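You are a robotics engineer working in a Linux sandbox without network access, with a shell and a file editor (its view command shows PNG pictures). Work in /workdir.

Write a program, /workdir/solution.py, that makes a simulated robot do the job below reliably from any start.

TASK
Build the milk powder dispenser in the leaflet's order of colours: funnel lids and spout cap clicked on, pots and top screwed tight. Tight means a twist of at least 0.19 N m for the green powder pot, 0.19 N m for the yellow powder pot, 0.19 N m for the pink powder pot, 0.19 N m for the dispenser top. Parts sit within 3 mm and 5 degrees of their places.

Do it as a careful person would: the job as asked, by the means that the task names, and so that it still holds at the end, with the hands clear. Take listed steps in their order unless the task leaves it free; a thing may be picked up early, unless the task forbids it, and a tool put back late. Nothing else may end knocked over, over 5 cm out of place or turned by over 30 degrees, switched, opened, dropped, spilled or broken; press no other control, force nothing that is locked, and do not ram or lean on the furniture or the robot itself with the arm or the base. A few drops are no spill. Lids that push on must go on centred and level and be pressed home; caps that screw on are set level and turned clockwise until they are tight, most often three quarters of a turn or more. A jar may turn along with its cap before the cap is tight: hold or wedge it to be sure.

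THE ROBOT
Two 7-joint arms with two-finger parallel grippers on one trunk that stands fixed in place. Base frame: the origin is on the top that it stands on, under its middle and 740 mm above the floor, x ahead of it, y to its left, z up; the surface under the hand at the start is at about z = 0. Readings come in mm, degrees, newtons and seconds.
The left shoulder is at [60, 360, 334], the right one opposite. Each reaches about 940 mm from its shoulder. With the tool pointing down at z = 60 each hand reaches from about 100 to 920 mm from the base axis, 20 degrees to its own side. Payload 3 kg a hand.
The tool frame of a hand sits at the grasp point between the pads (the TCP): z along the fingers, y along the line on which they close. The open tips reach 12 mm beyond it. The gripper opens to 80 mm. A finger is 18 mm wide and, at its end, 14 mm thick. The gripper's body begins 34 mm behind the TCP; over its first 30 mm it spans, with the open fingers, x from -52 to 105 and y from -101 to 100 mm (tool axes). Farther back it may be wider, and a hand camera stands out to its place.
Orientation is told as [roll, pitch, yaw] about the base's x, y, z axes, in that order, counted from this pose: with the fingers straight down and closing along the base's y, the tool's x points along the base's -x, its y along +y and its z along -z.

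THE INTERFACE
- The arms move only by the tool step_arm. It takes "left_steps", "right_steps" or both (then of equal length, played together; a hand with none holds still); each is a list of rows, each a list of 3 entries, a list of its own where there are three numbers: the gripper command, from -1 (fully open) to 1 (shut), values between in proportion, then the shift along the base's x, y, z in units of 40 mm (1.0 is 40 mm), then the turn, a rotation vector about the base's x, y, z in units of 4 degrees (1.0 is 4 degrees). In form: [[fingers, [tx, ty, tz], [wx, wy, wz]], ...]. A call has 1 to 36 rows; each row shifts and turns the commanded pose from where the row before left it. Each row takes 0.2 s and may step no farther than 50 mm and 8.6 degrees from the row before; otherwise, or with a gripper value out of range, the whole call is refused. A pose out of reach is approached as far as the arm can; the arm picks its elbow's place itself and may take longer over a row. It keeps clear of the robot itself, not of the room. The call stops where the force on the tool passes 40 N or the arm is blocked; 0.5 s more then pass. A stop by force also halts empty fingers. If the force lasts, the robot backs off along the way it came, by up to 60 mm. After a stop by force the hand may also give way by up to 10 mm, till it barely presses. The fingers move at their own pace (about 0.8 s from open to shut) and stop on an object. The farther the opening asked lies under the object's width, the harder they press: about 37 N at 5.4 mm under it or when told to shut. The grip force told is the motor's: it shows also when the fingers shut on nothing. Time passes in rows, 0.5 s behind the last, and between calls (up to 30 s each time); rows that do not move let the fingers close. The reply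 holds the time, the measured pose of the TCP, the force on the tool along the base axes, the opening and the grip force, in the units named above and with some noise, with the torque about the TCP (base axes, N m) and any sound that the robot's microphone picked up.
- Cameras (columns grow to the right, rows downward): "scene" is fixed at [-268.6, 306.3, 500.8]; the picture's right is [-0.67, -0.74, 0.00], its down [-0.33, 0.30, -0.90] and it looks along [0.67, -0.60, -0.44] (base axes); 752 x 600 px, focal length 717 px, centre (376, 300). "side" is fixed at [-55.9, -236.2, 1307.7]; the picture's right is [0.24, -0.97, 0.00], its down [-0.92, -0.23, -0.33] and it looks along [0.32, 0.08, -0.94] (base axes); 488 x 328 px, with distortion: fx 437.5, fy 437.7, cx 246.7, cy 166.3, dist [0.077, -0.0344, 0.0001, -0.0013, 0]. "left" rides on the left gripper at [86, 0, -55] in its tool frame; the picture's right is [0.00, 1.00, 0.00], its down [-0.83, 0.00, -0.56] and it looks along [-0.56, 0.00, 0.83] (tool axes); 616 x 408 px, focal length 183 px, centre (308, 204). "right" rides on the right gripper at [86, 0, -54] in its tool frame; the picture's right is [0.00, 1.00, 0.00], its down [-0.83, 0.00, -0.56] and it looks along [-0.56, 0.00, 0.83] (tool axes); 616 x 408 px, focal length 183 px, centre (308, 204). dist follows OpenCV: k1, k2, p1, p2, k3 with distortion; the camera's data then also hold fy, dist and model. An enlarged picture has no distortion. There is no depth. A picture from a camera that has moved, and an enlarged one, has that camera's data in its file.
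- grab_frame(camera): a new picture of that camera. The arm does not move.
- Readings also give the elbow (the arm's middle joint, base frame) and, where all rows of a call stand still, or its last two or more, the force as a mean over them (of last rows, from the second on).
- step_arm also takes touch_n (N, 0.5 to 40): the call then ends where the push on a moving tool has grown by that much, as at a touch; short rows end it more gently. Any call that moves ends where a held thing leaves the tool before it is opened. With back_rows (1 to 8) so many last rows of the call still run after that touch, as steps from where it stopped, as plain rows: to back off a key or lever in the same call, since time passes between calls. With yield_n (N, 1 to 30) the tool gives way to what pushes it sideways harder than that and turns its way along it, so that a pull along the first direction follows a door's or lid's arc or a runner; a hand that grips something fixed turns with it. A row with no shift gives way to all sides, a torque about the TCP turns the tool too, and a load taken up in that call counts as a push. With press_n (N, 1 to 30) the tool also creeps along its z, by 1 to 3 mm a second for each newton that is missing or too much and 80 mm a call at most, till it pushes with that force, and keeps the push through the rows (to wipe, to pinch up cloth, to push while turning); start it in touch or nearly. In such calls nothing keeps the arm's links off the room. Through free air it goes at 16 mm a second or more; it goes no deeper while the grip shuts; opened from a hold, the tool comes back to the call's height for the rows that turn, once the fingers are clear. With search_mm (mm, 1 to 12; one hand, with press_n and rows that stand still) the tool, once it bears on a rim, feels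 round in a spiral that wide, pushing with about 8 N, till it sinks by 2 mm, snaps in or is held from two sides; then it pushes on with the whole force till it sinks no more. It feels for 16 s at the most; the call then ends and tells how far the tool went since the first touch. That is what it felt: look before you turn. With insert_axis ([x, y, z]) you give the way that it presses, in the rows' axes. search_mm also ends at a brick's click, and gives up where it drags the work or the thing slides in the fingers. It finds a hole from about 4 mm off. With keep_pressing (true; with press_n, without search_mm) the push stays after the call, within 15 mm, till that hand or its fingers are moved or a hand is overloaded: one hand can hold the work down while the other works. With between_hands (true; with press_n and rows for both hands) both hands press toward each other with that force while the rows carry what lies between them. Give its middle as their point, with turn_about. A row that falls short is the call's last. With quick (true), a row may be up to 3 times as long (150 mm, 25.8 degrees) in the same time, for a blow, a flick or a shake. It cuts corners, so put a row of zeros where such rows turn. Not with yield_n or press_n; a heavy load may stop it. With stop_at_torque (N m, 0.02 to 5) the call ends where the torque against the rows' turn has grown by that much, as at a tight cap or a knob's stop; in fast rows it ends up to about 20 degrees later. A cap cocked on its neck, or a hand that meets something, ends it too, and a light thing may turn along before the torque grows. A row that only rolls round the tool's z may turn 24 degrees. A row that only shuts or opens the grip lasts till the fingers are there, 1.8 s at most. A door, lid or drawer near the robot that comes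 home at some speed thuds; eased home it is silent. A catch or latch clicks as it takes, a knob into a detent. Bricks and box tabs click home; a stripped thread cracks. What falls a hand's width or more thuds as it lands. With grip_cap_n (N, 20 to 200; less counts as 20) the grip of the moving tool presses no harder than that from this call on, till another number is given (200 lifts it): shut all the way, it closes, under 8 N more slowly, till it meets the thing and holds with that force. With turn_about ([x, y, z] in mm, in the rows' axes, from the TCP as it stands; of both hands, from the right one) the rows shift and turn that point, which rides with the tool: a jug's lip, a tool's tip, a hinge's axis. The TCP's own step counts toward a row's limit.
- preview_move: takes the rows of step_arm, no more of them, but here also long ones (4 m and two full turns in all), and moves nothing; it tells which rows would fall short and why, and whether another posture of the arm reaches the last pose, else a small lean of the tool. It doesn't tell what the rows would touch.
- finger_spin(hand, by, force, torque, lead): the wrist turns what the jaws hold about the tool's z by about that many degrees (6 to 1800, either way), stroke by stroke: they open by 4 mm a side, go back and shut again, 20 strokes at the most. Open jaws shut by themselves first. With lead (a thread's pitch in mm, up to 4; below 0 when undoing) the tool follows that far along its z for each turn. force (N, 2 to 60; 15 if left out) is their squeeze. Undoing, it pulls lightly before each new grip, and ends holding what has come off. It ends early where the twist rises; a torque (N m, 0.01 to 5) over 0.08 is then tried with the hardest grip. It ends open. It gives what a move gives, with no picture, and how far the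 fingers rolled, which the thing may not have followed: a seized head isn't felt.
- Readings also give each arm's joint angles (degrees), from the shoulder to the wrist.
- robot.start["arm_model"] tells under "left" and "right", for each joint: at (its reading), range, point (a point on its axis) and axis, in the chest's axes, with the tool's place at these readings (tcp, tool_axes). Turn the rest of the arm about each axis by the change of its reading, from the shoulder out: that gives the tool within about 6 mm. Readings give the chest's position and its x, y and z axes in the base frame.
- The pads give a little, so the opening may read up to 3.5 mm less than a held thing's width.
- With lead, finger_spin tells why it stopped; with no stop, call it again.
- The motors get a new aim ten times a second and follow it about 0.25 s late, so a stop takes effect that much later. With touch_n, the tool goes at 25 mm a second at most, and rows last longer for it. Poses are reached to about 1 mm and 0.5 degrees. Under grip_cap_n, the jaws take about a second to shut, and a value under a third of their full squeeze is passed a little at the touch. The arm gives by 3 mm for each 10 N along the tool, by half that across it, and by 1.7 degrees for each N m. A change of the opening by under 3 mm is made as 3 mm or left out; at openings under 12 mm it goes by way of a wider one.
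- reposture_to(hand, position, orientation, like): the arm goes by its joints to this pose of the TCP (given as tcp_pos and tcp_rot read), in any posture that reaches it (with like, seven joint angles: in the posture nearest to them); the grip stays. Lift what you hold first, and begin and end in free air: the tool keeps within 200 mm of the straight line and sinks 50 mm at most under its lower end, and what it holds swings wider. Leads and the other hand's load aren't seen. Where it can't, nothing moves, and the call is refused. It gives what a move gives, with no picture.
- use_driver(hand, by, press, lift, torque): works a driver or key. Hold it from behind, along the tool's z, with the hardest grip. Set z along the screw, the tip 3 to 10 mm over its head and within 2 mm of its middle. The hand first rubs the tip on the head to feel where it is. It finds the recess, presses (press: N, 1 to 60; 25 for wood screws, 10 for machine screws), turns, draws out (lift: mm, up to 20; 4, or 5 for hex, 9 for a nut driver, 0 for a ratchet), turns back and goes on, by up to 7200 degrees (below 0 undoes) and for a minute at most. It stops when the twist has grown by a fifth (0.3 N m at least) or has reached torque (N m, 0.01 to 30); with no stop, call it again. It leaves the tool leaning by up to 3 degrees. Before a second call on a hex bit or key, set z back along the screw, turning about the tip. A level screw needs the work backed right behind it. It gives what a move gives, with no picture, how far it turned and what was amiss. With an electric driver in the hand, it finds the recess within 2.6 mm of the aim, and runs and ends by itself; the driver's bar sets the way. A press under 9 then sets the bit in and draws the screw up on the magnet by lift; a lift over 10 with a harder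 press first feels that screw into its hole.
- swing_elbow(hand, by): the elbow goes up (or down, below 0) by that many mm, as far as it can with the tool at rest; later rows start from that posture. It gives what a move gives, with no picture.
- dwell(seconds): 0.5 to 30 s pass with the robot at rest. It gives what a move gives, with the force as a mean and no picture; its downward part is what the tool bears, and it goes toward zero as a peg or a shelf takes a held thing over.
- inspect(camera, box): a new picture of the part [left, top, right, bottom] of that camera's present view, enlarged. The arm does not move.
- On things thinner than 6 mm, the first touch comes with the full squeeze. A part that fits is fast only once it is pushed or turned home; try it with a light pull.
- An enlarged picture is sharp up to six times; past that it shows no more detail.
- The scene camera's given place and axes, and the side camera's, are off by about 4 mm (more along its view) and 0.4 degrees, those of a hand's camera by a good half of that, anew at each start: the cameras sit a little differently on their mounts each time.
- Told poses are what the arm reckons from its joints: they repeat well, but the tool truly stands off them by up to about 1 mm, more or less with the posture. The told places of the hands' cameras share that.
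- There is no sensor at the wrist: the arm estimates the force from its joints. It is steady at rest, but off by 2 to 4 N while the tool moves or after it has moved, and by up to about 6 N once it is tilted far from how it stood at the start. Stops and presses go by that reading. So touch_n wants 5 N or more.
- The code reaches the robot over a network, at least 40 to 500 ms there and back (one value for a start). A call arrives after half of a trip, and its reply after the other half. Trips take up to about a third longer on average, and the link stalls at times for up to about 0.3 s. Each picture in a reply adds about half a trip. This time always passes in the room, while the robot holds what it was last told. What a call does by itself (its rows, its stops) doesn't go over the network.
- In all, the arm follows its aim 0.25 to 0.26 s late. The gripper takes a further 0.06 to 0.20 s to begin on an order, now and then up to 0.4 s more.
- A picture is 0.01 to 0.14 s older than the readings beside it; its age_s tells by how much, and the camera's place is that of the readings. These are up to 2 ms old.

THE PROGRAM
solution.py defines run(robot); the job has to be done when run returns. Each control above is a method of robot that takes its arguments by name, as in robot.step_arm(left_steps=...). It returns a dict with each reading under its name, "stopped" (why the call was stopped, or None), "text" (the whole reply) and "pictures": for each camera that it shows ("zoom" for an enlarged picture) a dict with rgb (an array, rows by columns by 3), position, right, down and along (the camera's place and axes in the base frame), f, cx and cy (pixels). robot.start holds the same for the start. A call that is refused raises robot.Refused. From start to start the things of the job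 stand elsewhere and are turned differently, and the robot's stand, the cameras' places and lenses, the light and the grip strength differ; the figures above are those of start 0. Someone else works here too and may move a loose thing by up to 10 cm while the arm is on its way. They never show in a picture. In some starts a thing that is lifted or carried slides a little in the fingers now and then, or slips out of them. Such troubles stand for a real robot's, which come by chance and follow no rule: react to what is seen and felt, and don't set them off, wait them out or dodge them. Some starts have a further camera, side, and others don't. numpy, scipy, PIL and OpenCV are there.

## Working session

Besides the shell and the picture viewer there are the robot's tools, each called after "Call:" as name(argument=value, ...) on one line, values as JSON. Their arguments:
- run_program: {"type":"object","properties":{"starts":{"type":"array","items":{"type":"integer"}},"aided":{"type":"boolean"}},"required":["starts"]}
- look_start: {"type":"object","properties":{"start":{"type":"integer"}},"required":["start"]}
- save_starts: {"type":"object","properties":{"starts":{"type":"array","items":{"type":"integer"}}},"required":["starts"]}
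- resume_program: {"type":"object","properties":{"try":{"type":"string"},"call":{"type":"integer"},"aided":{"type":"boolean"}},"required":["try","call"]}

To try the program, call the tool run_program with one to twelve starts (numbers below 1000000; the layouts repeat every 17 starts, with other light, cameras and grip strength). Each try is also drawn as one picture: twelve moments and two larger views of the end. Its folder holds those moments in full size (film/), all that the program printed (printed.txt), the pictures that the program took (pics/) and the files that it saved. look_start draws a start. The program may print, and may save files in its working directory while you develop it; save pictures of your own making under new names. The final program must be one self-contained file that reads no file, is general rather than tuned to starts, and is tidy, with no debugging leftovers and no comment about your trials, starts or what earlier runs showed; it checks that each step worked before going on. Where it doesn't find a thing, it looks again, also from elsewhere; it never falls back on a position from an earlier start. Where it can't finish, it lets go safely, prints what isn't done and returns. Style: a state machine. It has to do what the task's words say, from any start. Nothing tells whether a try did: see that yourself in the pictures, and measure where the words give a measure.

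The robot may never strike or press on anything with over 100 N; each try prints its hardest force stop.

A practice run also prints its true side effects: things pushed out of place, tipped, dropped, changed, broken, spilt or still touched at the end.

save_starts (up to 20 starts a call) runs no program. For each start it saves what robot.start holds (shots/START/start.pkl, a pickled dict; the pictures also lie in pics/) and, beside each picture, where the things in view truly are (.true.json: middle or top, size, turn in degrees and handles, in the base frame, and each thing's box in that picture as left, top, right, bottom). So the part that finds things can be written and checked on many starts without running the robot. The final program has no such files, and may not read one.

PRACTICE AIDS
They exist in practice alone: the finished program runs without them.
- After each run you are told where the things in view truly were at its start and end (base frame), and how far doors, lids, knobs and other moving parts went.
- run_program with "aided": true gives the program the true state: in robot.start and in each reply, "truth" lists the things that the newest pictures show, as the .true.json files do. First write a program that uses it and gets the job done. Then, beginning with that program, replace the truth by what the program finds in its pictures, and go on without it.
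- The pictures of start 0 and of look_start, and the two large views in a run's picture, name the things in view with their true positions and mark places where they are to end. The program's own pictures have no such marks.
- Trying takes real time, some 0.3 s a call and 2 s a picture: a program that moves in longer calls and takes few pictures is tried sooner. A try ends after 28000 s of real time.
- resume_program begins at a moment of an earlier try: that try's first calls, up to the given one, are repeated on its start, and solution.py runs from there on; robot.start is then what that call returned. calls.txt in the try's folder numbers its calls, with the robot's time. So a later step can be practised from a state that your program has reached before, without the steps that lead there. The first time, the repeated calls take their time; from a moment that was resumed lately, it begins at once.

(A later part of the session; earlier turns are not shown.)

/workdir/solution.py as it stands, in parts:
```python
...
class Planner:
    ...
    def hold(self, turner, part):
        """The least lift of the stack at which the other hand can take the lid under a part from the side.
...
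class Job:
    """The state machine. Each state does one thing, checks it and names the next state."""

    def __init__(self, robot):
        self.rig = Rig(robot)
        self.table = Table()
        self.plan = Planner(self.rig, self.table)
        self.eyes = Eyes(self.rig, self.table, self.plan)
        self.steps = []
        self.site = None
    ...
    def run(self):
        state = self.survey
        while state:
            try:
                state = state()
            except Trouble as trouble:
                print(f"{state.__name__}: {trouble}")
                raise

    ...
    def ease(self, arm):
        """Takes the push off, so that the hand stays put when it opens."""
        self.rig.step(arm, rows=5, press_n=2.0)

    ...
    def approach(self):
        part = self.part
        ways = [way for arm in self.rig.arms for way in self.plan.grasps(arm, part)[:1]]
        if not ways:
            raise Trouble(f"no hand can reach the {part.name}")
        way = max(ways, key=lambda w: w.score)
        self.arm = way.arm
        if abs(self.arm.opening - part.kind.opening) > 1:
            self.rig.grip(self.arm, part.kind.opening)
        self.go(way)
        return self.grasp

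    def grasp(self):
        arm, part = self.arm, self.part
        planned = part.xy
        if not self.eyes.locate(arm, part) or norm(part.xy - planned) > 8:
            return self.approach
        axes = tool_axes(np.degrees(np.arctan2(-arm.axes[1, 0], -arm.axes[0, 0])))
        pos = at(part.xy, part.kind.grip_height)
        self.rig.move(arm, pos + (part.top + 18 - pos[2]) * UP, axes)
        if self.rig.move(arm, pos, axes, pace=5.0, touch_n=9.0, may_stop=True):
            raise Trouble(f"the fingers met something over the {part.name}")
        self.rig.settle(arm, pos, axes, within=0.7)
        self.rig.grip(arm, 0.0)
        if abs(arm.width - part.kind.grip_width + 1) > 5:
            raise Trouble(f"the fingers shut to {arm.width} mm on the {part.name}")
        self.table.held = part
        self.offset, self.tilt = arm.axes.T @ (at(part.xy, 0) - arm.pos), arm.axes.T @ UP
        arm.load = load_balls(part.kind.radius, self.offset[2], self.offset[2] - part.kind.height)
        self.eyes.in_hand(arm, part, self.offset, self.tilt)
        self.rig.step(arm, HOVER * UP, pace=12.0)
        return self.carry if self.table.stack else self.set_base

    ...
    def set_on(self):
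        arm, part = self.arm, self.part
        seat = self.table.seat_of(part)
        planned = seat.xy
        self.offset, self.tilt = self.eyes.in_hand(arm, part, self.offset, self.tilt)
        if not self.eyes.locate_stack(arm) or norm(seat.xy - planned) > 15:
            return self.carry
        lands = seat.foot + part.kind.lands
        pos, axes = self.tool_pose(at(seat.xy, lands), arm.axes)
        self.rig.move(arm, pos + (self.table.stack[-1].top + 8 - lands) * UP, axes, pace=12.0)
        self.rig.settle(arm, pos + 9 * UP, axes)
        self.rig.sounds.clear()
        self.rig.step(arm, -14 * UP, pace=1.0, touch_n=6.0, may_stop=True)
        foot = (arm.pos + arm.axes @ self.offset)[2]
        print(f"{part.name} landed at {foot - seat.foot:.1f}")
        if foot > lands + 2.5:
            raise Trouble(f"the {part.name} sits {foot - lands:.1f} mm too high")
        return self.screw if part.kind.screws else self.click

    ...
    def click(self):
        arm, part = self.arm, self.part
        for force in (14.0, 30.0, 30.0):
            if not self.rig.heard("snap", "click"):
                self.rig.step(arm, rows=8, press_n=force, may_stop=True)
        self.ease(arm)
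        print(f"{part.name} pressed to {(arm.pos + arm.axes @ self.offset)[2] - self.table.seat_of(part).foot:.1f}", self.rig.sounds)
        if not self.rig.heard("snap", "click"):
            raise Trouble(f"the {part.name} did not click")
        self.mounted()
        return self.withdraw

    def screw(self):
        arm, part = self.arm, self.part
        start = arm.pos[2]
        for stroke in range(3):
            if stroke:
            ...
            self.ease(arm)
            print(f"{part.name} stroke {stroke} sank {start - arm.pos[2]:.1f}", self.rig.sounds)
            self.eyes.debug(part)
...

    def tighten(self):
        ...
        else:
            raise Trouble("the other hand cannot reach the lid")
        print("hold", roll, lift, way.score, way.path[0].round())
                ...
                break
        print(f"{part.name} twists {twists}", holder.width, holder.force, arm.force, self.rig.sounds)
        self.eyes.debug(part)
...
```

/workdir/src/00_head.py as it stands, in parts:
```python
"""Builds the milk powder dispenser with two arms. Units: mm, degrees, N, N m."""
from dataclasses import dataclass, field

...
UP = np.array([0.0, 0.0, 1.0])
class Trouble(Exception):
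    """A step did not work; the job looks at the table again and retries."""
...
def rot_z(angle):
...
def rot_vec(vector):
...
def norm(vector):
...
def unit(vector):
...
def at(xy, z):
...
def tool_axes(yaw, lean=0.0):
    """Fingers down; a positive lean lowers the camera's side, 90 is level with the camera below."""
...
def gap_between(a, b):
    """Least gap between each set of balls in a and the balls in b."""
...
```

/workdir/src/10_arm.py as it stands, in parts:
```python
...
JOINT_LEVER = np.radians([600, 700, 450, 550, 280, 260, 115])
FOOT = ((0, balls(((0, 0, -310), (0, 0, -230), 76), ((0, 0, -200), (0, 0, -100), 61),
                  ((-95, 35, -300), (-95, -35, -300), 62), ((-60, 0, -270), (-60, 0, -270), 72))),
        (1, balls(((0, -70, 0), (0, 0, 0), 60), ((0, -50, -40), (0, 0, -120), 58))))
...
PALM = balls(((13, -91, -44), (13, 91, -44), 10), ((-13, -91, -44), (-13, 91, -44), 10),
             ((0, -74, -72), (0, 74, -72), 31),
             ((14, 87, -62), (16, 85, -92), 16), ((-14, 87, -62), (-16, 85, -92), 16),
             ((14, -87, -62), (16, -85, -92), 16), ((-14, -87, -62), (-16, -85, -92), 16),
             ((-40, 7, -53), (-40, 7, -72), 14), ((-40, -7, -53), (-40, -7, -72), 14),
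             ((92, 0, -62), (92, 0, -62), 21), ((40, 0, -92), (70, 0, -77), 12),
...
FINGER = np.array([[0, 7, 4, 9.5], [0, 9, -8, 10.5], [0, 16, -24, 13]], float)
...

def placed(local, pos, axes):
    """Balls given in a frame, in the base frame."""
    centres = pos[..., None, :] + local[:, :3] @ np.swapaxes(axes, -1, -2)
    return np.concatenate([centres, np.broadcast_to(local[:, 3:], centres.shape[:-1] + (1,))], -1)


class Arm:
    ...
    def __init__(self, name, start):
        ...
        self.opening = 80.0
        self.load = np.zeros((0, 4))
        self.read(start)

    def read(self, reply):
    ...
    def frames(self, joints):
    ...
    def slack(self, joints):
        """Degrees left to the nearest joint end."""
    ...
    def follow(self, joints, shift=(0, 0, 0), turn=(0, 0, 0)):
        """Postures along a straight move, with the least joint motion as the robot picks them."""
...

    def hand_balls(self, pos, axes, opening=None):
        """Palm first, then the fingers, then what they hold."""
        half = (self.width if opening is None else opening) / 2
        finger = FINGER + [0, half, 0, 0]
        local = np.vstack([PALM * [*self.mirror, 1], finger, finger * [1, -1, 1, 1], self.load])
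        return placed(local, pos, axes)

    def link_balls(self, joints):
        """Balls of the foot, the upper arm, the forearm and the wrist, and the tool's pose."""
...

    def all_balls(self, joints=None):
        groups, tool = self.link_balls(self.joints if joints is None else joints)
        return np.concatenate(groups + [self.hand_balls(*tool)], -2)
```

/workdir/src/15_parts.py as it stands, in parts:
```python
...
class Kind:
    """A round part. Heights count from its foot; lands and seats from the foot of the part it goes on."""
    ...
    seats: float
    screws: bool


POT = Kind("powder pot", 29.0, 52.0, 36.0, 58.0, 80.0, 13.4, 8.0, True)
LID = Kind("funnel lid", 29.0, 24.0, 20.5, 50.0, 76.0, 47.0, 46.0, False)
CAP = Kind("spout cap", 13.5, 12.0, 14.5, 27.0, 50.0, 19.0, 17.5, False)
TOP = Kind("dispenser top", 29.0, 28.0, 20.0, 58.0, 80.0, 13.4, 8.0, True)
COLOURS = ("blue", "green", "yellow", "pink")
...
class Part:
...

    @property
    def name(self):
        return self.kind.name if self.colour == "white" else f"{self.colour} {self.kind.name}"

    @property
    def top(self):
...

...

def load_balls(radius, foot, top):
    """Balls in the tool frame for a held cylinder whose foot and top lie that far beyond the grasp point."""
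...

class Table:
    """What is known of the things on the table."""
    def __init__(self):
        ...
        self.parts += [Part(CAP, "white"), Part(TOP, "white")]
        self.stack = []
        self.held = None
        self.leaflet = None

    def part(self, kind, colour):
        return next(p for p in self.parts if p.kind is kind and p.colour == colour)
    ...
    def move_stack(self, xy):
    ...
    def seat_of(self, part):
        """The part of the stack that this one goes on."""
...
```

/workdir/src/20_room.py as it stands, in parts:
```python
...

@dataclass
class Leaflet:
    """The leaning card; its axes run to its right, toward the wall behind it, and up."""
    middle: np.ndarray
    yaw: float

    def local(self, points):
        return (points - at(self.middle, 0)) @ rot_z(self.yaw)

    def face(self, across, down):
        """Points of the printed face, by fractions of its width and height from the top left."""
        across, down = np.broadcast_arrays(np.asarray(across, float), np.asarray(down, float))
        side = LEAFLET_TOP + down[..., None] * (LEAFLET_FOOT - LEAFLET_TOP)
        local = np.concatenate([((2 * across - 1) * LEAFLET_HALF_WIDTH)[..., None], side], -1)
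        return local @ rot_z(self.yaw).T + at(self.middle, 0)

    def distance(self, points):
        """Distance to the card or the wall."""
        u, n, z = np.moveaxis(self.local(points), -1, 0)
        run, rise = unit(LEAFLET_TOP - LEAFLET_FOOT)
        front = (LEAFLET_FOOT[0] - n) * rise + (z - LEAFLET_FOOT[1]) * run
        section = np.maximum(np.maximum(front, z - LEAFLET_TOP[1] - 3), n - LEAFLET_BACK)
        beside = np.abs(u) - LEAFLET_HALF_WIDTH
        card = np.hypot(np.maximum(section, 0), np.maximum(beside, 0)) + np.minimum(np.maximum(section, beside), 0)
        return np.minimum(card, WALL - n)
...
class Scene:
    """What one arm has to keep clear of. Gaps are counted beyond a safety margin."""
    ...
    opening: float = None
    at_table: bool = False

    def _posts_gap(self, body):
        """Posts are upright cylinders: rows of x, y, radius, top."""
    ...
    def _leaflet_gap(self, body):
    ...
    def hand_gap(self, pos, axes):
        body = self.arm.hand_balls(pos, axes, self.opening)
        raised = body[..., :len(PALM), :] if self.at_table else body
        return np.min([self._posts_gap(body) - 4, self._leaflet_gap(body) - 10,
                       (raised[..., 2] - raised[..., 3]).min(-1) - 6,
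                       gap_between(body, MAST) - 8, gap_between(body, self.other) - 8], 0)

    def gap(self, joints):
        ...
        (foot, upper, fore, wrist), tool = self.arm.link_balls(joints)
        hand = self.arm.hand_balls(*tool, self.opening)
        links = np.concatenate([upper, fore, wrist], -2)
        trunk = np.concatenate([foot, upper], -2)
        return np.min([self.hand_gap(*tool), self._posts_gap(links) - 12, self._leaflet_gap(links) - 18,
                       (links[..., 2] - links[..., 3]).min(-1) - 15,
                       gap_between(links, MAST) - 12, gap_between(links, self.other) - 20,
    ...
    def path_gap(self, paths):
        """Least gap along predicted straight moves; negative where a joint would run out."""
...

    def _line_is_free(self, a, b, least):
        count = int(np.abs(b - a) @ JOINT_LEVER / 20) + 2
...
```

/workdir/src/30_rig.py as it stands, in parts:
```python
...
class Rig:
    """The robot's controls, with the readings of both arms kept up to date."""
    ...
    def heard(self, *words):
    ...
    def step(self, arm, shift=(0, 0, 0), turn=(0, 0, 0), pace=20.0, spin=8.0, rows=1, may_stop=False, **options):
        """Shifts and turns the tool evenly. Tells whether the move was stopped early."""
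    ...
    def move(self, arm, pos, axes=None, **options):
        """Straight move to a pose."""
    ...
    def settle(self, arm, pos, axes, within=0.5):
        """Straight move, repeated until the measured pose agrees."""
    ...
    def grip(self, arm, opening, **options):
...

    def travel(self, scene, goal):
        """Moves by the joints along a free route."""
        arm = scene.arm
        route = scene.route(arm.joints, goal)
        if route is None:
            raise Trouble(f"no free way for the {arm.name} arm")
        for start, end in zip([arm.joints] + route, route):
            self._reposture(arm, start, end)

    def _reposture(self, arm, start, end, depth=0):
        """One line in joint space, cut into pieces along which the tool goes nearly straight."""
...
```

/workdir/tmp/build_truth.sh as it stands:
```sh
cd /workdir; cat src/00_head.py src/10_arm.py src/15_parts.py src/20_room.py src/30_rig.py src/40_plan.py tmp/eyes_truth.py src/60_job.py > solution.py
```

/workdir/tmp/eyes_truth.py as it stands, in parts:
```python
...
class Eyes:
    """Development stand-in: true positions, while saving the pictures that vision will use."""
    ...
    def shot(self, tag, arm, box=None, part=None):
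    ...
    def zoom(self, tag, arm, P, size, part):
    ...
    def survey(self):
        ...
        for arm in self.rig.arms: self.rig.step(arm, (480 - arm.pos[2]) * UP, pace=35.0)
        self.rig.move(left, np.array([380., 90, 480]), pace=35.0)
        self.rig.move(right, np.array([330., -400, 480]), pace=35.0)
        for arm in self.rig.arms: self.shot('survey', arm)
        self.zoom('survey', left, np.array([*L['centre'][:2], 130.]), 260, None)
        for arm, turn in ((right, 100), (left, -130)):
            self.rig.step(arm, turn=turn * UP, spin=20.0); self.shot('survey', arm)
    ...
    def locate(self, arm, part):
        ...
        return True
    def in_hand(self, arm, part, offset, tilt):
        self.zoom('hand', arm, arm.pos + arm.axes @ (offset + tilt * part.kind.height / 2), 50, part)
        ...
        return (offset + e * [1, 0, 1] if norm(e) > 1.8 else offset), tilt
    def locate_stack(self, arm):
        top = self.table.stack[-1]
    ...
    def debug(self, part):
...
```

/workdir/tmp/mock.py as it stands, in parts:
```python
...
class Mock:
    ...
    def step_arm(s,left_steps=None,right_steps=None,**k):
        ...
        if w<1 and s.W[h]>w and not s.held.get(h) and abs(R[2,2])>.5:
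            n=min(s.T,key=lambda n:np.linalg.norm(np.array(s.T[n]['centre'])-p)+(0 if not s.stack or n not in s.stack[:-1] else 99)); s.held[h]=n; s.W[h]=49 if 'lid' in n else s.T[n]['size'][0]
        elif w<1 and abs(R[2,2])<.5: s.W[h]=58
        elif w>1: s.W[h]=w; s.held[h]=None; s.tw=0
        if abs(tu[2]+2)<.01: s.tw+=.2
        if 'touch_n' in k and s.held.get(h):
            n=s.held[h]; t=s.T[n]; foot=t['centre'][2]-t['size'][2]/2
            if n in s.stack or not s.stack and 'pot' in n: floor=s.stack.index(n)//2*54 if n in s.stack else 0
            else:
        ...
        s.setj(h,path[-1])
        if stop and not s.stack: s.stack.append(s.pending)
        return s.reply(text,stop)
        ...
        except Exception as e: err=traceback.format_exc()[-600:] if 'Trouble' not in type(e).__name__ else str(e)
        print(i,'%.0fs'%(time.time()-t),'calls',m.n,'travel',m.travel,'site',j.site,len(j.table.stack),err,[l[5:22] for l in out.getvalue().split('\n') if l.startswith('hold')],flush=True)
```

View /workdir/tmp/m.png

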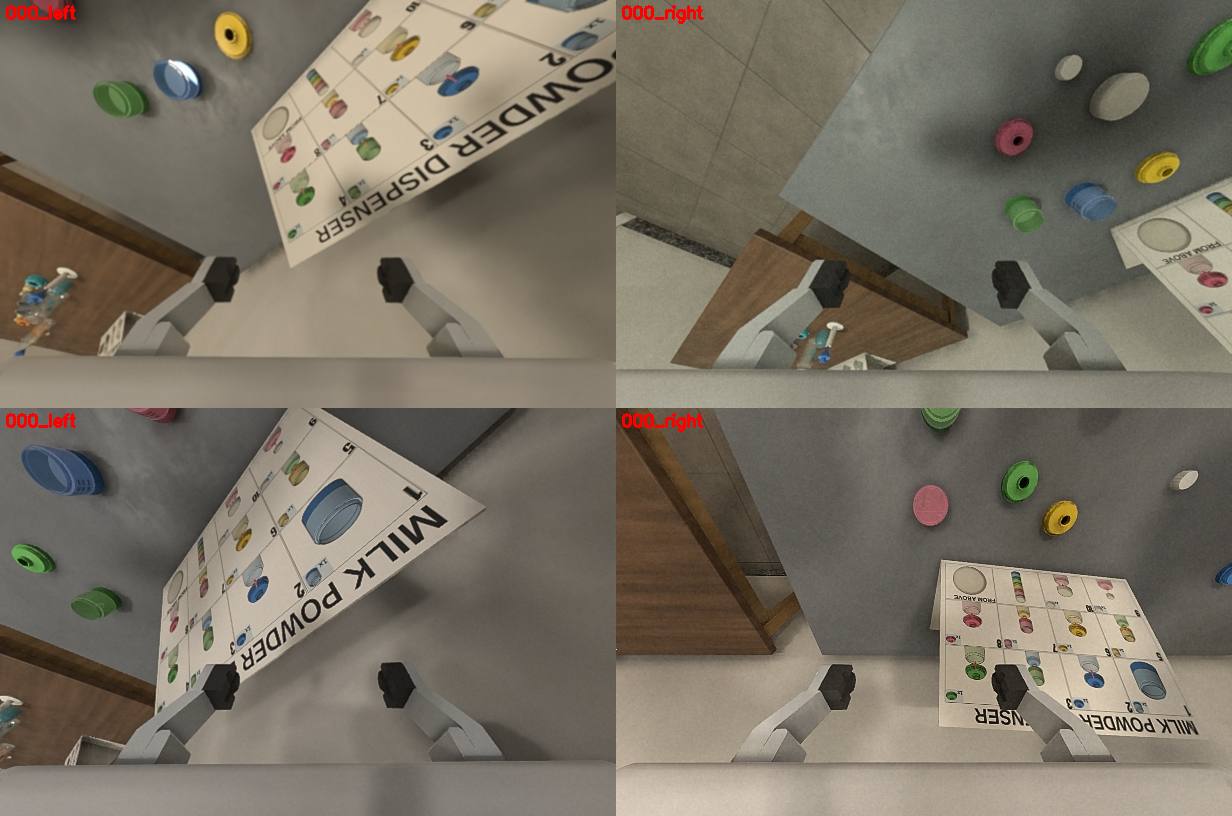

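```bash
cd /workdir && python3 - <<'E'
import re
p='src/10_arm.py'; s=open(p).read()
s=s.replace('''    def hand_balls(self, pos, axes, opening=None):
        """Palm first, then the fingers, then what they hold."""
        half = (self.width if opening is None else opening) / 2
        finger = FINGER + [0, half, 0, 0]
        local = np.vstack([PALM * [*self.mirror, 1], finger, finger * [1, -1, 1, 1], self.load])
        return placed(local, pos, axes)
''','''    def hand_balls(self, pos, axes, opening=None, load=None):
        """Palm first, then the fingers, then what they hold."""
        finger = FINGER + [0, (self.width if opening is None else opening) / 2, 0, 0]
        local = [PALM * [*self.mirror, 1], finger, finger * [1, -1, 1, 1], self.load if load is None else load]
        return placed(np.vstack(local), pos, axes)
''')
s=s.replace('''    def all_balls(self, joints=None):
        groups, tool = self.link_balls(self.joints if joints is None else joints)
        return np.concatenate(groups + [self.hand_balls(*tool)], -2)
''','''    def all_balls(self, joints=None, opening=None):
        groups, tool = self.link_balls(self.joints if joints is None else joints)
        return np.concatenate(groups + [self.hand_balls(*tool, opening)], -2)
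''')
s=s.replace("self.load = np.zeros((0, 4))","self.load = NO_LOAD")
s=s.replace('''

def placed(''','''NO_LOAD = np.zeros((0, 4))


def placed(''',1)
open(p,'w').write(s)

p='src/15_parts.py'; s=open(p).read()
s=s.replace('TOP = Kind("dispenser top", 29.0, 28.0, 20.0,','TOP = Kind("dispenser top", 29.0, 28.0, 24.0,')
s=s.replace('''    screws: bool

''','''    screws: bool

    def grip_level(self, lean):
        """A leaning hand grips higher, as the corners of its pads hang lower."""
        return self.grip_height + 10 * abs(np.sin(np.radians(lean)))

''',1)
a=s.index('def load_balls'); b=s.index('class Table')
s=s[:a]+'''@dataclass
class Grip:
    """How a part sits in the hand: its foot and its upward axis in the tool frame."""
    part: Part
    foot: np.ndarray
    up: np.ndarray

    def balls(self):
        kind = self.part.kind
        size = min(12.0, kind.height / 2 + 1)
        across = np.array([np.cross([0, 1, 0], self.up), [0, 1, 0]])
        ring = rot_z(np.arange(0, 360, 45))[:, :2, 0] @ across * (kind.radius - size + 1)
        levels = np.linspace(size - 1, kind.height - size + 1, int(kind.height / 30) + 1)
        return np.array([[*(self.foot + level * self.up + point), size] for level in levels for point in ring])

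    def tool_pose(self, foot, axes):
        """The pose nearest to the given axes that sets the part upright with its foot there."""
        up = axes @ self.up
        swing = np.cross(up, UP)
        axes = rot_vec(unit(swing) * np.degrees(np.arctan2(norm(swing), up @ UP))) @ axes
        return foot - axes @ self.foot, axes


'''+s[b:]
s=s.replace("self.held = None\n","self.grip = None\n")
s=s.replace('''    def part(self, kind, colour):''','''    @property
    def held(self):
        return self.grip and self.grip.part

    def part(self, kind, colour):''')
open(p,'w').write(s)

p='src/20_room.py'; s=open(p).read()
s=s.replace('''    at_table: bool = False
''','''    load: np.ndarray = None
    floor: float = None
''')
s=s.replace('''        body = self.arm.hand_balls(pos, axes, self.opening)
        raised = body[..., :len(PALM), :] if self.at_table else body
        return np.min([self._posts_gap(body) - 4, self._leaflet_gap(body) - 10,
                       (raised[..., 2] - raised[..., 3]).min(-1) - 6,
''','''        """Without a floor, the fingers and their load may go down to the table."""
        body = self.arm.hand_balls(pos, axes, self.opening, self.load)
        lowest = body[..., 2] - body[..., 3]
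        above = lowest[..., :len(PALM)].min(-1) - 6 if self.floor is None else lowest.min(-1) - self.floor
        return np.min([self._posts_gap(body) - 4, self._leaflet_gap(body) - 10, above,
''')
s=s.replace('''        hand = self.arm.hand_balls(*tool, self.opening)
''','''        hand = self.arm.hand_balls(*tool, self.opening, self.load)
''')
s=s.replace("(links[..., 2] - links[..., 3]).min(-1) - 15,","(links[..., 2] - links[..., 3]).min(-1) - (self.floor or 0) - 15,")
a=s.index('    def _line_is_free')
s=s[:a].rstrip()+'''


class Route:
    """Joins two postures by free straight lines in joint space, with two trees grown toward each other."""
    SPREAD = np.array([60.0, 45, 50, 45, 60, 45, 70])

    def __init__(self, scene, start, goal):
        self.scene, self.ends = scene, np.array([start, goal])
        self.end_gaps = scene.gap(self.ends)
        self.random = np.random.default_rng(0)
        self.wish = 0.0

    def find(self):
        """The postures after the start, or None."""
        for self.wish, rounds in ((16.0, 150), (0.0, 900)):
            trees = [[(self.ends[0], None)], [(self.ends[1], None)]]
            for turn in range(rounds):
                grown, met = trees[turn % 2], trees[1 - turn % 2]
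                if turn:
                    self._grow(grown, self._sample(grown))
                if self._grow(met, grown[-1][0]):
                    path = self._branch(trees[0][-1])[::-1] + self._branch(trees[1][-1])[1:]
                    return self._shortened(path)[1:]
        return None

    def _spare(self, joints):
        """The gap beyond what is asked for; near a tight end, less is asked."""
        away = np.abs(joints[:, None] - self.ends) @ JOINT_LEVER
        return self.scene.gap(joints) - np.minimum((self.end_gaps - 2 + 0.02 * away).min(-1), self.wish)

    def _advance(self, a, b):
        """The farthest free posture on the line from a to b, and whether that is b."""
        line = np.linspace(a, b, int(np.abs(b - a) @ JOINT_LEVER / 20) + 2)
        for first in range(0, len(line), 24):
            blocked = np.flatnonzero(self._spare(line[first:first + 24]) < 0)
            if len(blocked):
                return line[max(first + blocked[0] - 3, 0)], False
        return b, True

    def _sample(self, tree):
        """The freest of a few postures, near the tree or near the direct line."""
        if self.random.uniform() < 0.5:
            centre = tree[self.random.integers(len(tree))][0]
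        else:
            centre = self.ends[0] + self.random.uniform() * (self.ends[1] - self.ends[0])
        aims = centre + self.random.uniform(0.15, 1.0) * self.SPREAD * self.random.normal(size=(8, 7))
        aims = np.clip(aims, self.scene.arm.low + 4, self.scene.arm.high - 4)
        return aims[np.argmax(np.minimum(self.scene.gap(aims), 60))]

    def _grow(self, tree, aim):
        near = tree[int(np.argmin(np.abs(np.array([node[0] for node in tree]) - aim) @ JOINT_LEVER))]
        end, arrived = self._advance(near[0], aim)
        if arrived or np.any(end != near[0]):
            tree.append((end, near))
        return arrived

    @staticmethod
    def _branch(node):
        chain = []
        while node:
            chain.append(node[0])
            node = node[1]
        return chain

    def _shortened(self, path):
        if len(path) == 2:
            return path
        for _ in range(2):
            path = [*(p for a, b in zip(path, path[1:]) for p in np.linspace(a, b, 4)[:-1]), path[-1]][::-1]
            short, i = [path[0]], 0
            while i < len(path) - 1:
                i = next(j for j in range(len(path) - 1, i, -1) if j == i + 1 or self._advance(path[i], path[j])[1])
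                short.append(path[i])
            path = short
        return path
'''
open(p,'w').write(s)

p='src/30_rig.py'; s=open(p).read()
a=s.index('    def travel'); b=s.index('    def _reposture')
s=s[:a]+'''    def travel(self, scene, goal):
        """Moves by the joints along a free route. Tells whether there was one."""
        arm = scene.arm
        route = Route(scene, arm.joints, goal).find()
        for start, end in zip([arm.joints] + route, route) if route else ():
            self._reposture(arm, start, end)
        return route is not None

'''+s[b:]
open(p,'w').write(s)
E
cat > src/40_plan.py <<'E'


# ------------------------------------------------------------------ planning

HOVER = 60.0
TRAVEL_FLOOR = 54.0
PEEK = np.array([-52.0, 0.0, 38.0])
STROKE = 185.0
TWIST_ROOM = 36.0
STANDOFF = 65.0
HOLD_BELOW = 11.0
YAWS = np.arange(-180.0, 180.0, 15.0)
LEANS = (15.0, -15.0, 30.0, -30.0)


@dataclass
class Way:
    """A way to do something with one arm; its path begins where the arm has to travel to."""
    score: float
    arm: Arm
    axes: np.ndarray
    path: np.ndarray


def best_first(ways):
    return sorted(ways, key=lambda way: -way.score)


def lean_of(axes):
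    return np.degrees(np.arcsin(-axes[2, 0]))


def back_off(axes):
    """Along the fingers, until they are higher than any loose part."""
    return HOVER * axes[..., 2] / axes[..., 2:, 2]


def peek_shift(axes):
    """From where a held part lands to where the hand's camera sees the stack past it."""
    return PEEK[0] * unit(axes[..., 0] * [1, 1, 0]) + PEEK[2] * UP


class Planner:
    """Picks arms, postures and places that keep clear of everything known."""

    def __init__(self, rig, table):
        self.rig, self.table = rig, table

    def scene(self, arm, without=(), other=None, **options):
        """By default the other arm counts as it stands."""
        other = self.rig.other(arm).all_balls() if other is None else other
        return Scene(arm, self.table.posts(without), self.table.leaflet, other, **options)

    def scene_alone(self, arm, without=(), **options):
        """The other arm is taken to make way, so only its foot and shoulder count."""
        other = self.rig.other(arm)
        foot = np.vstack([placed(FOOT[0][1], *other.frames(other.joints)[0]), [*other.shoulder, 95.0]])
        return self.scene(arm, without, foot, **options)

    @staticmethod
    def _comfort(arm, paths):
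        """Prefers room at the joints' ends, the elbow up, and little motion from where the arm stands."""
        first = paths[:, 0]
        elbow = arm.frames(first)[4][0][:, 2]
        return (0.4 * np.minimum(arm.slack(paths).min(-1), 15) - 0.03 * np.maximum(560 - elbow, 0)
                - 0.03 * np.abs(first[:, 2]) - 0.003 * (np.abs(first - arm.joints) @ JOINT_LEVER))

    def _ways(self, scene, poses, approach, step=8.0, keep=240):
        """Free ways into the given tool poses, best first. approach(joints, axes) gives the paths to check."""
        arm = scene.arm
        poses = [(pos, axes) for pos, axes in poses if scene.hand_gap(pos, axes) > 0]
        found = [(axes, joints) for pos, axes in poses for joints in arm.postures(pos, axes, step)]
        if not found:
            return []
        axes, joints = (np.array(column) for column in zip(*found))
        gap = scene.gap(joints)
        rank = np.where(gap > 0, np.minimum(gap, 18) + self._comfort(arm, joints[:, None]), -np.inf)
        best = [i for i in np.argsort(-rank)[:keep] if gap[i] > 0]
        if not best:
            return []
        paths = approach(joints[best], axes[best])
        gap = scene.path_gap(paths)
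        score = np.minimum(gap, 18) + self._comfort(arm, paths)
        return [Way(score[k], arm, axes[best[k]], paths[k]) for k in np.argsort(-score) if gap[k] > 0]

    def grasps(self, arm, part, xy=None, lean=0.0, without=()):
        """Ways to take a part from above, or to set it down at xy."""
        level, up = part.kind.grip_level(lean), tool_axes(0.0, lean)[2]
        load = Grip(part, -level * up, up).balls() if lean else NO_LOAD
        scene = self.scene_alone(arm, [part, *without], opening=part.kind.opening, load=load)
        pos = at(part.xy if xy is None else xy, level)
        return self._ways(scene, [(pos, tool_axes(yaw, lean)) for yaw in YAWS],
                          lambda joints, axes: arm.follow(joints, back_off(axes))[:, ::-1])

    def fittings(self, arm, part, xy, foot):
        """Ways to bring a part onto the stack and, if it screws, through one stroke."""
        def approach(joints, axes):
            above = arm.follow(joints, PEEK[2] * UP)
            aside = arm.follow(above[:, -1], peek_shift(axes) * [1, 1, 0])
            turned = arm.follow(joints, turn=-STROKE * UP)[:, ::3] if part.kind.screws else joints[:, None]
            return np.concatenate([aside[:, ::-2], above[:, ::-2], turned], 1)

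        scene = self.scene_alone(arm, [part, *self.table.stack], opening=part.kind.opening, load=NO_LOAD)
        pos = at(xy, foot + part.kind.grip_height)
        return self._ways(scene, [(pos, tool_axes(yaw)) for yaw in YAWS[::2]], approach, step=10.0, keep=120)

    def holds(self, turner, part):
        """Ways for the other hand to take the lid under a part from the side, the least lift of the stack first.

        Each comes with the turner's roll before it grips and with that lift."""
        def approach(joints, axes):
            back = holder.follow(joints, -STANDOFF * axes[..., 2])
            return np.concatenate([back, holder.follow(back[:, -1], rise * UP)], 1)[:, ::-2]

        holder, level = self.rig.other(turner), part.foot - HOLD_BELOW
        own = self.scene_alone(turner, self.table.stack, opening=part.kind.opening)
        for lift in np.arange(max(0.0, 122 - level), max(231 - level, 45), 22.0):
            found = []
            rise = max(0.0, 172 - level - lift)
            for roll in (0.0, 45.0, 90.0, 135.0, 180.0):
                rolled = turner.follow(turner.joints, turn=roll * UP)
                lifted = turner.follow(rolled[-1], lift * UP)
                twisted = turner.follow(lifted[-1], turn=-TWIST_ROOM * UP)
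                if own.path_gap(np.concatenate([rolled, lifted, twisted])) <= 0:
                    continue
                other = np.concatenate(turner.all_balls(twisted[[0, -1]], part.kind.grip_width))
                scene = self.scene(holder, self.table.stack, other, opening=80.0)
                poses = [(at(part.xy, level + lift), tool_axes(yaw, 90.0)) for yaw in YAWS]
                found += [(roll, lift, way) for way in self._ways(scene, poses, approach, keep=40)[:2]]
            yield from sorted(found, key=lambda option: -option[2].score)

    def way_out(self, arm, needed):
        """A posture in which this arm is out of the space that the other one needs; None if it is already."""
        if gap_between(arm.all_balls(), needed) > 70:
            return None
        options = []
        for bearing in np.arange(-80.0, 71.0, 15.0):
            heading = bearing * arm.mirror[1]
            for reach, height in ((330, 560), (430, 480), (560, 420)):
                pos = at(arm.shoulder[:2] + reach * rot_z(heading)[:2, 0], height)
                joints = arm.postures(pos, tool_axes(heading), step=3.0, slack=8.0)
                options += list(joints[np.argsort(np.abs(joints[:, 2]) + np.abs(joints[:, 4]))[:1]])
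        options = np.array(options)
        gap = self.scene(arm).gap(options)
        away = np.array([gap_between(arm.all_balls(joints), needed) for joints in options])
        score = np.minimum(away, 170) + 2 * np.minimum(gap, 25) - 0.02 * (np.abs(options - arm.joints) @ JOINT_LEVER)
        return options[np.argmax(np.where(gap > 0, score, -np.inf))]

    def free_spots(self, part, room):
        """Places between the robot and the things that were found, so on the table, with room around them."""
        known = [p.xy for p in self.table.parts if p.xy is not None] + [arm.shoulder[:2] for arm in self.rig.arms]
        known += list(self.table.leaflet.face([0, 1], 1)[:, :2]) + self.table.vacated
        hull = cv2.convexHull(np.array(known, np.float32))
        grid = np.stack(np.meshgrid(np.arange(120.0, 700, 20), np.arange(-500.0, 400, 20)), -1).reshape(-1, 2)
        grid = np.vstack([part.xy, grid[[cv2.pointPolygonTest(hull, tuple(xy), True) > 10 for xy in grid]]])
        posts = self.table.posts([part])
        free = (norm(grid[:, None] - posts[:, :2]) - posts[:, 2]).min(-1) - part.kind.radius
        points = np.c_[grid, np.full(len(grid), 100.0)]
        walls = np.minimum(self.table.leaflet.distance(points), norm(grid) - 80)
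        return grid[(free >= room) & (walls >= 135)]

    def _reach_margin(self, spots):
        """How well places lie in the reach of both arms."""
        reach = np.array([norm(spots - arm.shoulder[:2]) for arm in self.rig.arms])
        return np.minimum(reach.min(0) - 300, 760 - reach.max(0))

    def better_spot(self, arm, part, lean, takers):
        """Where this leaning hand can set a part down for one of the takers to lift it straight."""
        spots = self.free_spots(part, 22.0)
        spots = spots[norm(spots - self.table.stack[0].xy) > 125]
        rank = np.minimum(self._reach_margin(spots), 60) - 0.1 * norm(spots - part.xy)
        for xy in spots[np.argsort(-rank)][:60:3]:
            straight = [way for taker in takers for way in self.grasps(taker, part, xy)[:1]]
            if any(way.score > 4 for way in straight) and self.grasps(arm, part, xy, lean):
                return xy
        return None

    def site(self, steps):
        """Where the stack shall stand: in easy reach of both arms, and in the way of no part that is fetched later."""
        base, *later = steps
        spots = self.free_spots(base, 14.0)
        margin = self._reach_margin(spots)
        spots, margin = spots[margin > 0], margin[margin > 0]
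        if not len(spots):
            raise Trouble("there is no free place to build on")
        worst, total = np.full(len(spots), 30.0), np.zeros(len(spots))
        for i, part in enumerate(later):
            height = 52.0 + 27 * i + 18 * (i > 0)
            best = np.full(len(spots), -30.0)
            for arm in self.rig.arms:
                ways = self.grasps(arm, part, without=steps[:i + 1])
                for way in ways[::len(ways) // 40 + 1]:
                    body = arm.all_balls(way.path[-1])
                    body = body[body[:, 2] - body[:, 3] < height + 10]
                    gap = (norm(spots[:, None] - body[:, :2]) - body[:, 3]).min(-1) - base.kind.radius - 8
                    best = np.maximum(best, np.minimum(gap, 30) - max(0.0, 10 - way.score))
            if best.max() > -30:
                worst, total = np.minimum(worst, best), total + best
        stays = norm(spots - base.xy) < 1
        return spots[np.argmax(worst + 0.1 * total + 0.2 * np.minimum(margin, 80) + 6 * stays)]
E
python3 - <<'E'
p='/workdir/src/15_parts.py'; s=open(p).read()
s=s.replace("        self.stack = []\n","        self.stack = []\n        self.vacated = []\n")
open(p,'w').write(s)
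E
cat > src/60_job.py <<'E'


# ----------------------------------------------------------------------- job

TWIST_NEEDED = 0.19
TWIST_AIMED = 0.45
EASY_GRASP = 2.0


class Job:
    """The state machine. Each state does one thing, checks it and names the next state."""

    def __init__(self, robot):
        self.rig = Rig(robot)
        self.table = Table()
        self.plan = Planner(self.rig, self.table)
        self.eyes = Eyes(self.rig, self.table, self.plan)
        self.steps = []
        self.arm = self.way = None
        self.site = self.spot = None
        self.troubles = {}

    @property
    def part(self):
        return self.steps[len(self.table.stack)]

    def run(self):
        state = self.survey
        while state:
            try:
                state = state()
            except Trouble as trouble:
                print(f"{state.__name__}: {trouble}")
                raise

    # -- shared moves

    def go(self, ways):
        """Has the other arm make way, then travels to the start of the first way that there is a route to."""
        for way in ways[:1] + ways[1:40:8]:
            arm, other = way.arm, self.rig.other(way.arm)
            postures = np.array([*np.linspace(arm.joints, way.path[0], 5)[1:], *way.path[::3]])
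            away = self.plan.way_out(other, np.concatenate(arm.all_balls(postures)))
            if away is not None and not self.rig.travel(self.plan.scene(other, floor=TRAVEL_FLOOR), away):
                continue
            if self.rig.travel(self.plan.scene(arm, floor=TRAVEL_FLOOR), way.path[0]):
                self.arm, self.way = arm, way
                return
        raise Trouble("there is no free way for the arm")

    def held_foot(self):
        return self.arm.pos + self.arm.axes @ self.table.grip.foot

    def let_go(self):
        self.rig.grip(self.arm, self.table.held.kind.opening)
        self.arm.load, self.table.grip = NO_LOAD, None

    def ease(self):
        """Takes the push off, so that the hand stays put when it opens."""
        self.rig.step(self.arm, rows=5, press_n=2.0)

    def lower(self, depth):
        """Down until it touches."""
        return self.rig.step(self.arm, -depth * UP, pace=1.0, touch_n=6.0, may_stop=True)

    def fittings(self, arm):
        seat = self.table.seat_of(self.part)
        return self.plan.fittings(arm, self.part, seat.xy, seat.foot + self.part.kind.lands)

    # -- states

    def survey(self):
        order = self.eyes.survey()
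        self.steps = [self.table.part(kind, colour) for colour in order for kind in (POT, LID)]
        self.steps += [self.table.part(CAP, "white"), self.table.part(TOP, "white")]
        return self.choose_site

    def choose_site(self):
        base = self.steps[0]
        self.site = self.plan.site(self.steps)
        if norm(self.site - base.xy) < 1:
            self.table.stack.append(base)
        return self.approach

    def approach(self):
        """Goes over the next part. One that no hand can take straight to the stack is first set elsewhere."""
        part, plan, arms = self.part, self.plan, self.rig.arms
        if not self.table.stack:
            self.spot = self.site
            options = [plan.grasps(arm, part, lean=lean) for lean in (0.0, *LEANS) for arm in arms
                       if plan.grasps(arm, part, self.site, lean)]
            ways = max(filter(None, options), default=[], key=lambda ways: ways[0].score - 0.6 * abs(lean_of(ways[0].axes)))
        else:
            self.spot = None
            takers = [arm for arm in arms if self.fittings(arm)]
            ways = best_first(way for arm in takers for way in plan.grasps(arm, part))
            if not ways or ways[0].score < EASY_GRASP:
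                needed = ways[0].score + 6 if ways else -np.inf
                options = filter(None, (plan.grasps(arm, part, lean=lean) for lean in (0.0, *LEANS) for arm in arms))
                for option in sorted(options, key=lambda ways: 0.2 * abs(lean_of(ways[0].axes)) - ways[0].score)[:4]:
                    if option[0].score > needed:
                        self.spot = plan.better_spot(option[0].arm, part, lean_of(option[0].axes), takers)
                    if self.spot is not None:
                        ways = option
                        break
        if not ways:
            raise Trouble(f"no hand can reach the {part.name}")
        for arm in {way.arm for way in ways[:40]}:
            if abs(arm.opening - part.kind.opening) > 1:
                self.rig.grip(arm, part.kind.opening)
        self.go(ways)
        print(f"{part.name}: {self.arm.name} score {self.way.score:.0f} lean {lean_of(self.way.axes):.0f} spot {self.spot}")
        return self.grasp

    def grasp(self):
        arm, part, axes = self.arm, self.part, self.way.axes
        planned = part.xy
        if not self.eyes.locate(arm, part) or norm(part.xy - planned) > 8:
            return self.approach
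        pos = at(part.xy, part.kind.grip_level(lean_of(axes)))
        self.rig.move(arm, pos + back_off(axes) * (part.top + 20 - pos[2]) / HOVER, axes)
        if self.rig.move(arm, pos, axes, pace=5.0, touch_n=9.0, may_stop=True):
            raise Trouble(f"the fingers met something over the {part.name}")
        self.rig.settle(arm, pos, axes, within=0.7)
        self.eyes.shot('open', arm, None, part)
        self.rig.grip(arm, 0.0)
        if abs(arm.width - part.kind.grip_width + 1) > 5:
            raise Trouble(f"the fingers shut to {arm.width} mm on the {part.name}")
        self.table.vacated.append(part.xy)
        self.table.grip = Grip(part, (at(part.xy, 0) - arm.pos) @ arm.axes, UP @ arm.axes)
        arm.load = self.table.grip.balls()
        self.eyes.in_hand(arm)
        self.rig.step(arm, back_off(axes), pace=12.0)
        return self.carry if self.spot is None else self.put_down

    def put_down(self):
        arm, part = self.arm, self.part
        self.go(self.plan.grasps(arm, part, self.spot, lean_of(self.way.axes)))
        self.eyes.in_hand(arm)
        pos, axes = self.table.grip.tool_pose(at(self.spot, 0), self.way.axes)
        self.rig.move(arm, pos + 6 * UP, axes, pace=12.0)
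        self.lower(11.0)
        part.xy = self.held_foot()[:2]
        self.let_go()
        self.rig.step(arm, back_off(arm.axes))
        if not self.table.stack:
            self.table.stack.append(part)
        return self.approach

    def carry(self):
        self.go(self.fittings(self.arm))
        return self.set_on

    def set_on(self):
        arm, part = self.arm, self.part
        seat = self.table.seat_of(part)
        planned = seat.xy
        self.eyes.in_hand(arm)
        if not self.eyes.locate_stack(arm) or norm(seat.xy - planned) > 15:
            return self.carry
        lands = seat.foot + part.kind.lands
        pos, axes = self.table.grip.tool_pose(at(seat.xy, lands), self.way.axes)
        self.rig.move(arm, pos + (self.table.stack[-1].top + 8 - lands) * UP, axes, pace=12.0)
        self.rig.settle(arm, pos + 9 * UP, axes)
        self.rig.sounds.clear()
        self.lower(14.0)
        foot = self.held_foot()[2]
        print(f"{part.name} landed at {foot - seat.foot:.1f}")
        if foot > lands + 2.5:
            raise Trouble(f"the {part.name} sits {foot - lands:.1f} mm too high")
        return self.screw if part.kind.screws else self.click

    def mounted(self):
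        part = self.part
        part.foot = self.table.seat_of(part).foot + part.kind.seats
        self.table.stack.append(part)
        self.table.move_stack(self.held_foot())
        self.let_go()

    def click(self):
        arm, part = self.arm, self.part
        for force in (14.0, 30.0, 30.0):
            if not self.rig.heard("snap", "click"):
                self.rig.step(arm, rows=8, press_n=force, may_stop=True)
        self.ease()
        print(f"{part.name} pressed to {self.held_foot()[2] - self.table.seat_of(part).foot:.1f}", self.rig.sounds)
        if not self.rig.heard("snap", "click"):
            raise Trouble(f"the {part.name} did not click")
        self.mounted()
        self.eyes.debug(part)
        return self.withdraw

    def screw(self):
        arm, part = self.arm, self.part
        start = arm.pos[2]
        for stroke in range(3):
            if stroke:
                self.rig.grip(arm, part.kind.opening)
                self.rig.step(arm, turn=STROKE * UP, spin=20.0)
                self.rig.grip(arm, 0.0)
            self.rig.step(arm, turn=-STROKE * UP, press_n=12.0 if stroke < 2 else 24.0)
            self.ease()
            print(f"{part.name} stroke {stroke} sank {start - arm.pos[2]:.1f}", self.rig.sounds)
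            self.eyes.debug(part)
        self.mounted()
        return self.tighten

    def tighten(self):
        arm, part = self.arm, self.table.stack[-1]
        holder, rolled = self.rig.other(arm), 0.0
        if holder.opening < 80:
            self.rig.grip(holder, 80.0)
        for roll, lift, way in list(islice(self.plan.holds(arm, part), 4)):
            if roll != rolled:
                self.rig.step(arm, turn=(roll - rolled) * UP, spin=20.0)
                rolled = roll
            if self.rig.travel(self.plan.scene(holder, floor=TRAVEL_FLOOR), way.path[0]):
                break
        else:
            raise Trouble("the other hand cannot reach the lid")
        print("hold", roll, lift, round(way.score), way.path[0].round())
        self.rig.grip(arm, 0.0)
        before = arm.pos
        if lift:
            self.rig.step(arm, lift * UP, pace=10.0)
        pos = at(arm.pos, part.foot - HOLD_BELOW + arm.pos[2] - before[2])
        self.rig.move(holder, pos - STANDOFF * way.axes[:, 2], way.axes, pace=12.0)
        self.rig.move(holder, pos, way.axes, pace=8.0)
        self.rig.settle(holder, pos, way.axes, within=0.7)
        self.rig.grip(holder, 0.0)
        zero, twists = holder.moment[2], []
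        for _ in range(int(TWIST_ROOM / 3)):
            self.rig.step(arm, turn=-3 * UP)
            twists.append(round(zero - holder.moment[2], 2))
            if twists[-1] >= TWIST_AIMED:
                break
        print(f"{part.name} twists {twists}", holder.width, holder.force, arm.force, self.rig.sounds)
        self.eyes.debug(part)
        self.rig.grip(holder, 80.0)
        self.rig.step(holder, -STANDOFF * way.axes[:, 2], pace=12.0)
        self.rig.move(holder, holder.tool(way.path[0])[0])
        if lift:
            self.rig.step(arm, (before[2] + 5 - arm.pos[2]) * UP, pace=10.0)
            self.lower(9.0)
        self.table.move_stack(arm.pos)
        self.rig.grip(arm, part.kind.opening)
        return self.withdraw

    def withdraw(self):
        self.rig.step(self.arm, HOVER * UP)
        self.eyes.locate_stack(self.arm)
        return self.approach if len(self.table.stack) < len(self.steps) else None


def run(robot):
    Job(robot).run()
E
sed -i 's/^from dataclasses import dataclass, field/from dataclasses import dataclass\nfrom itertools import islice/' src/00_head.py
python3 - <<'E'
p='/workdir/tmp/eyes_truth.py'; s=open(p).read()
a=s.index('    def in_hand'); b=s.index('    def locate_stack')
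s=s[:a]+'''    def in_hand(self, arm):
        g = self.table.grip; part = g.part; mid = g.foot + g.up * part.kind.height / 2
        self.zoom('hand', arm, arm.pos + arm.axes @ mid, 50, part)
        t = self.T[part.name]
        c = arm.axes.T @ (np.array(t['centre']) - arm.pos); e = c - mid
        if norm(e) > 1.8 or t['tilt']: print('   SLID', part.name, e.round(1), t['tilt'], arm.width)
        if norm(e) > 1.8: g.foot = g.foot + e * [1, 0, 1]
'''+s[b:]
s=s.replace('''        self.rig.move(left, np.array([380., 90, 480]), pace=35.0)
        self.rig.move(right, np.array([330., -400, 480]), pace=35.0)
''','''        self.rig.move(right, np.array([400., -330, 480]), pace=35.0)
        self.rig.move(left, np.array([350., 90, 480]), pace=35.0)
''')
s=s.replace("for arm, turn in ((right, 100), (left, -130)):","for arm, turn in ((right, 120), (left, -150)):")
open(p,'w').write(s)
p='/workdir/tmp/mock.py'; s=open(p).read()
s=s.replace("if abs(tu[2]+2)<.01","if abs(tu[2]+3)<.01")
s=s.replace("""            else:
                if not s.stack""","""            elif np.linalg.norm(np.array(t['centre'][:2])-s.T['blue powder pot']['centre'][:2])>30: floor=0
            else:
                if not s.stack""")
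s=s.replace("if stop and not s.stack: s.stack.append(s.pending)","if stop and not s.stack and s.pending=='blue powder pot': s.stack.append(s.pending)")
s=s.replace("if n in s.stack or not s.stack and 'pot' in n:","if n in s.stack or n=='blue powder pot':")
s=s.replace("[l[5:22] for l in out.getvalue().split('\\n') if l.startswith('hold')]","[l[5:20] for l in out.getvalue().split('\\n') if l.startswith('hold')],[l for l in out.getvalue().split('\\n') if 'score' in l and ('None' not in l or float(l.split('score')[1].split()[0])<5)]")
open(p,'w').write(s)
E
sh tmp/build_truth.sh; export OPENBLAS_NUM_THREADS=1; (timeout 560 python3 tmp/mock.py 0 1 2 3 4 5 6 7 8 > /tmp/a.txt 2>&1 &  timeout 560 python3 tmp/mock.py 9 10 11 12 13 14 15 16 > /tmp/b.txt 2>&1; wait); cat /tmp/a.txt /tmp/b.txt
```

```text
0 18s calls 365 travel 66 site [ 484. -239.] 10  ['45.0 101.0 6 [ ', '90.0 25.0 1 [  ', '90.0 0.0 16 [  ', '90.0 0.0 4 [  -'] []
1 36s calls 414 travel 87 site [320. -80.] 10  ['180.0 101.0 4 [', '45.0 47.0 1 [  ', '45.0 0.0 10 [  ', '180.0 0.0 4 [  '] ['blue powder pot: left score 20 lean -0 spot [320. -80.]', 'spout cap: right score 1 lean 30 spot [220.   0.]']
2 22s calls 375 travel 61 site [ 440. -120.] 10  ['180.0 79.0 -1 [', '180.0 25.0 2 [ ', '135.0 0.0 17 [ ', '180.0 0.0 4 [  '] ['blue powder pot: left score 20 lean 15 spot [ 440. -120.]']
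3 29s calls 377 travel 65 site [320. -80.] 10  ['180.0 79.0 0 [ ', '180.0 25.0 2 [ ', '45.0 0.0 9 [  8', '180.0 0.0 2 [  '] ['blue powder pot: right score 20 lean -0 spot [320. -80.]', 'dispenser top: right score 4 lean -0 spot None']
4 23s calls 375 travel 59 site [380.   0.] 10  ['180.0 79.0 3 [ ', '135.0 25.0 2 [ ', '135.0 0.0 16 [ ', '135.0 0.0 6 [  '] ['blue powder pot: left score 14 lean 15 spot [380.   0.]']
5 46s calls 414 travel 87 site [260.   0.] 10  ['45.0 123.0 -3 [', '45.0 47.0 -11 [', '45.0 0.0 8 [  2', '45.0 0.0 6 [  3'] ['blue powder pot: left score 14 lean -0 spot [260.   0.]', 'blue funnel lid: left score 21 lean 15 spot [ 440. -160.]']
6 31s calls 387 travel 73 site [280. -40.] 10  ['45.0 79.0 -6 [ ', '45.0 25.0 -6 [ ', '180.0 0.0 5 [  ', '45.0 0.0 1 [  3'] ['blue powder pot: left score 18 lean -0 spot [280. -40.]']
7 45s calls 396 travel 80 site [ 420. -100.] 10  ['180.0 79.0 2 [ ', '45.0 47.0 1 [ 1', '90.0 0.0 16 [  ', '0.0 0.0 5 [  16'] ['blue powder pot: left score 19 lean -0 spot [ 420. -100.]', 'spout cap: left score 4 lean -0 spot None']
8 19s calls 380 travel 67 site [ 428. -190.] 10  ['180.0 79.0 1 [ ', '180.0 25.0 0 [ ', '90.0 0.0 16 [  ', '135.0 0.0 5 [  '] ['blue funnel lid: right score 8 lean 15 spot [240.  40.]']
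9 20s calls 157 travel 30 site [300.   0.] 4 the right hand fell short ['180.0 79.0 -4 ['] ['blue powder pot: left score 20 lean -0 spot [300.   0.]']
10 35s calls 394 travel 80 site [300. -20.] 10  ['180.0 79.0 -2 [', '180.0 25.0 -2 [', '180.0 0.0 7 [  ', '45.0 0.0 6 [  2'] ['blue powder pot: right score 19 lean -0 spot [300. -20.]']
11 13s calls 129 travel 28 site [ 480. -220.] 3 the right hand fell short ['90.0 101.0 5 [ '] ['blue powder pot: left score 20 lean -0 spot [ 480. -220.]']
12 40s calls 412 travel 82 site [360. -40.] 10  ['45.0 101.0 4 [ ', '180.0 25.0 0 [ ', '90.0 0.0 12 [  ', '45.0 0.0 3 [  5'] ['blue powder pot: left score 16 lean -0 spot [360. -40.]', 'spout cap: left score 11 lean 15 spot [220. -20.]']
13 31s calls 384 travel 73 site [ 420. -180.] 10  ['180.0 79.0 3 [ ', '45.0 47.0 5 [  ', '45.0 0.0 10 [  ', '90.0 0.0 5 [  -'] ['blue powder pot: left score 20 lean -0 spot [ 420. -180.]', 'yellow powder pot: right score 3 lean -0 spot None']
14 33s calls 403 travel 91 site [ 340. -100.] 10  ['135.0 79.0 0 [ ', '180.0 25.0 2 [ ', '180.0 0.0 15 [ ', '135.0 0.0 2 [  '] ['blue powder pot: left score 20 lean -0 spot [ 340. -100.]']
15 27s calls 379 travel 69 site [280. -40.] 10  ['180.0 79.0 -3 [', '180.0 25.0 2 [ ', '135.0 0.0 16 [ ', '90.0 0.0 5 [  5'] ['blue powder pot: left score 20 lean -0 spot [280. -40.]']
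16 23s calls 384 travel 74 site [ 280. -140.] 10  ['90.0 79.0 -3 [ ', '90.0 25.0 -3 [ ', '45.0 0.0 14 [  ', '45.0 0.0 5 [  1'] ['blue powder pot: left score 15 lean -0 spot [ 280. -140.]']
```

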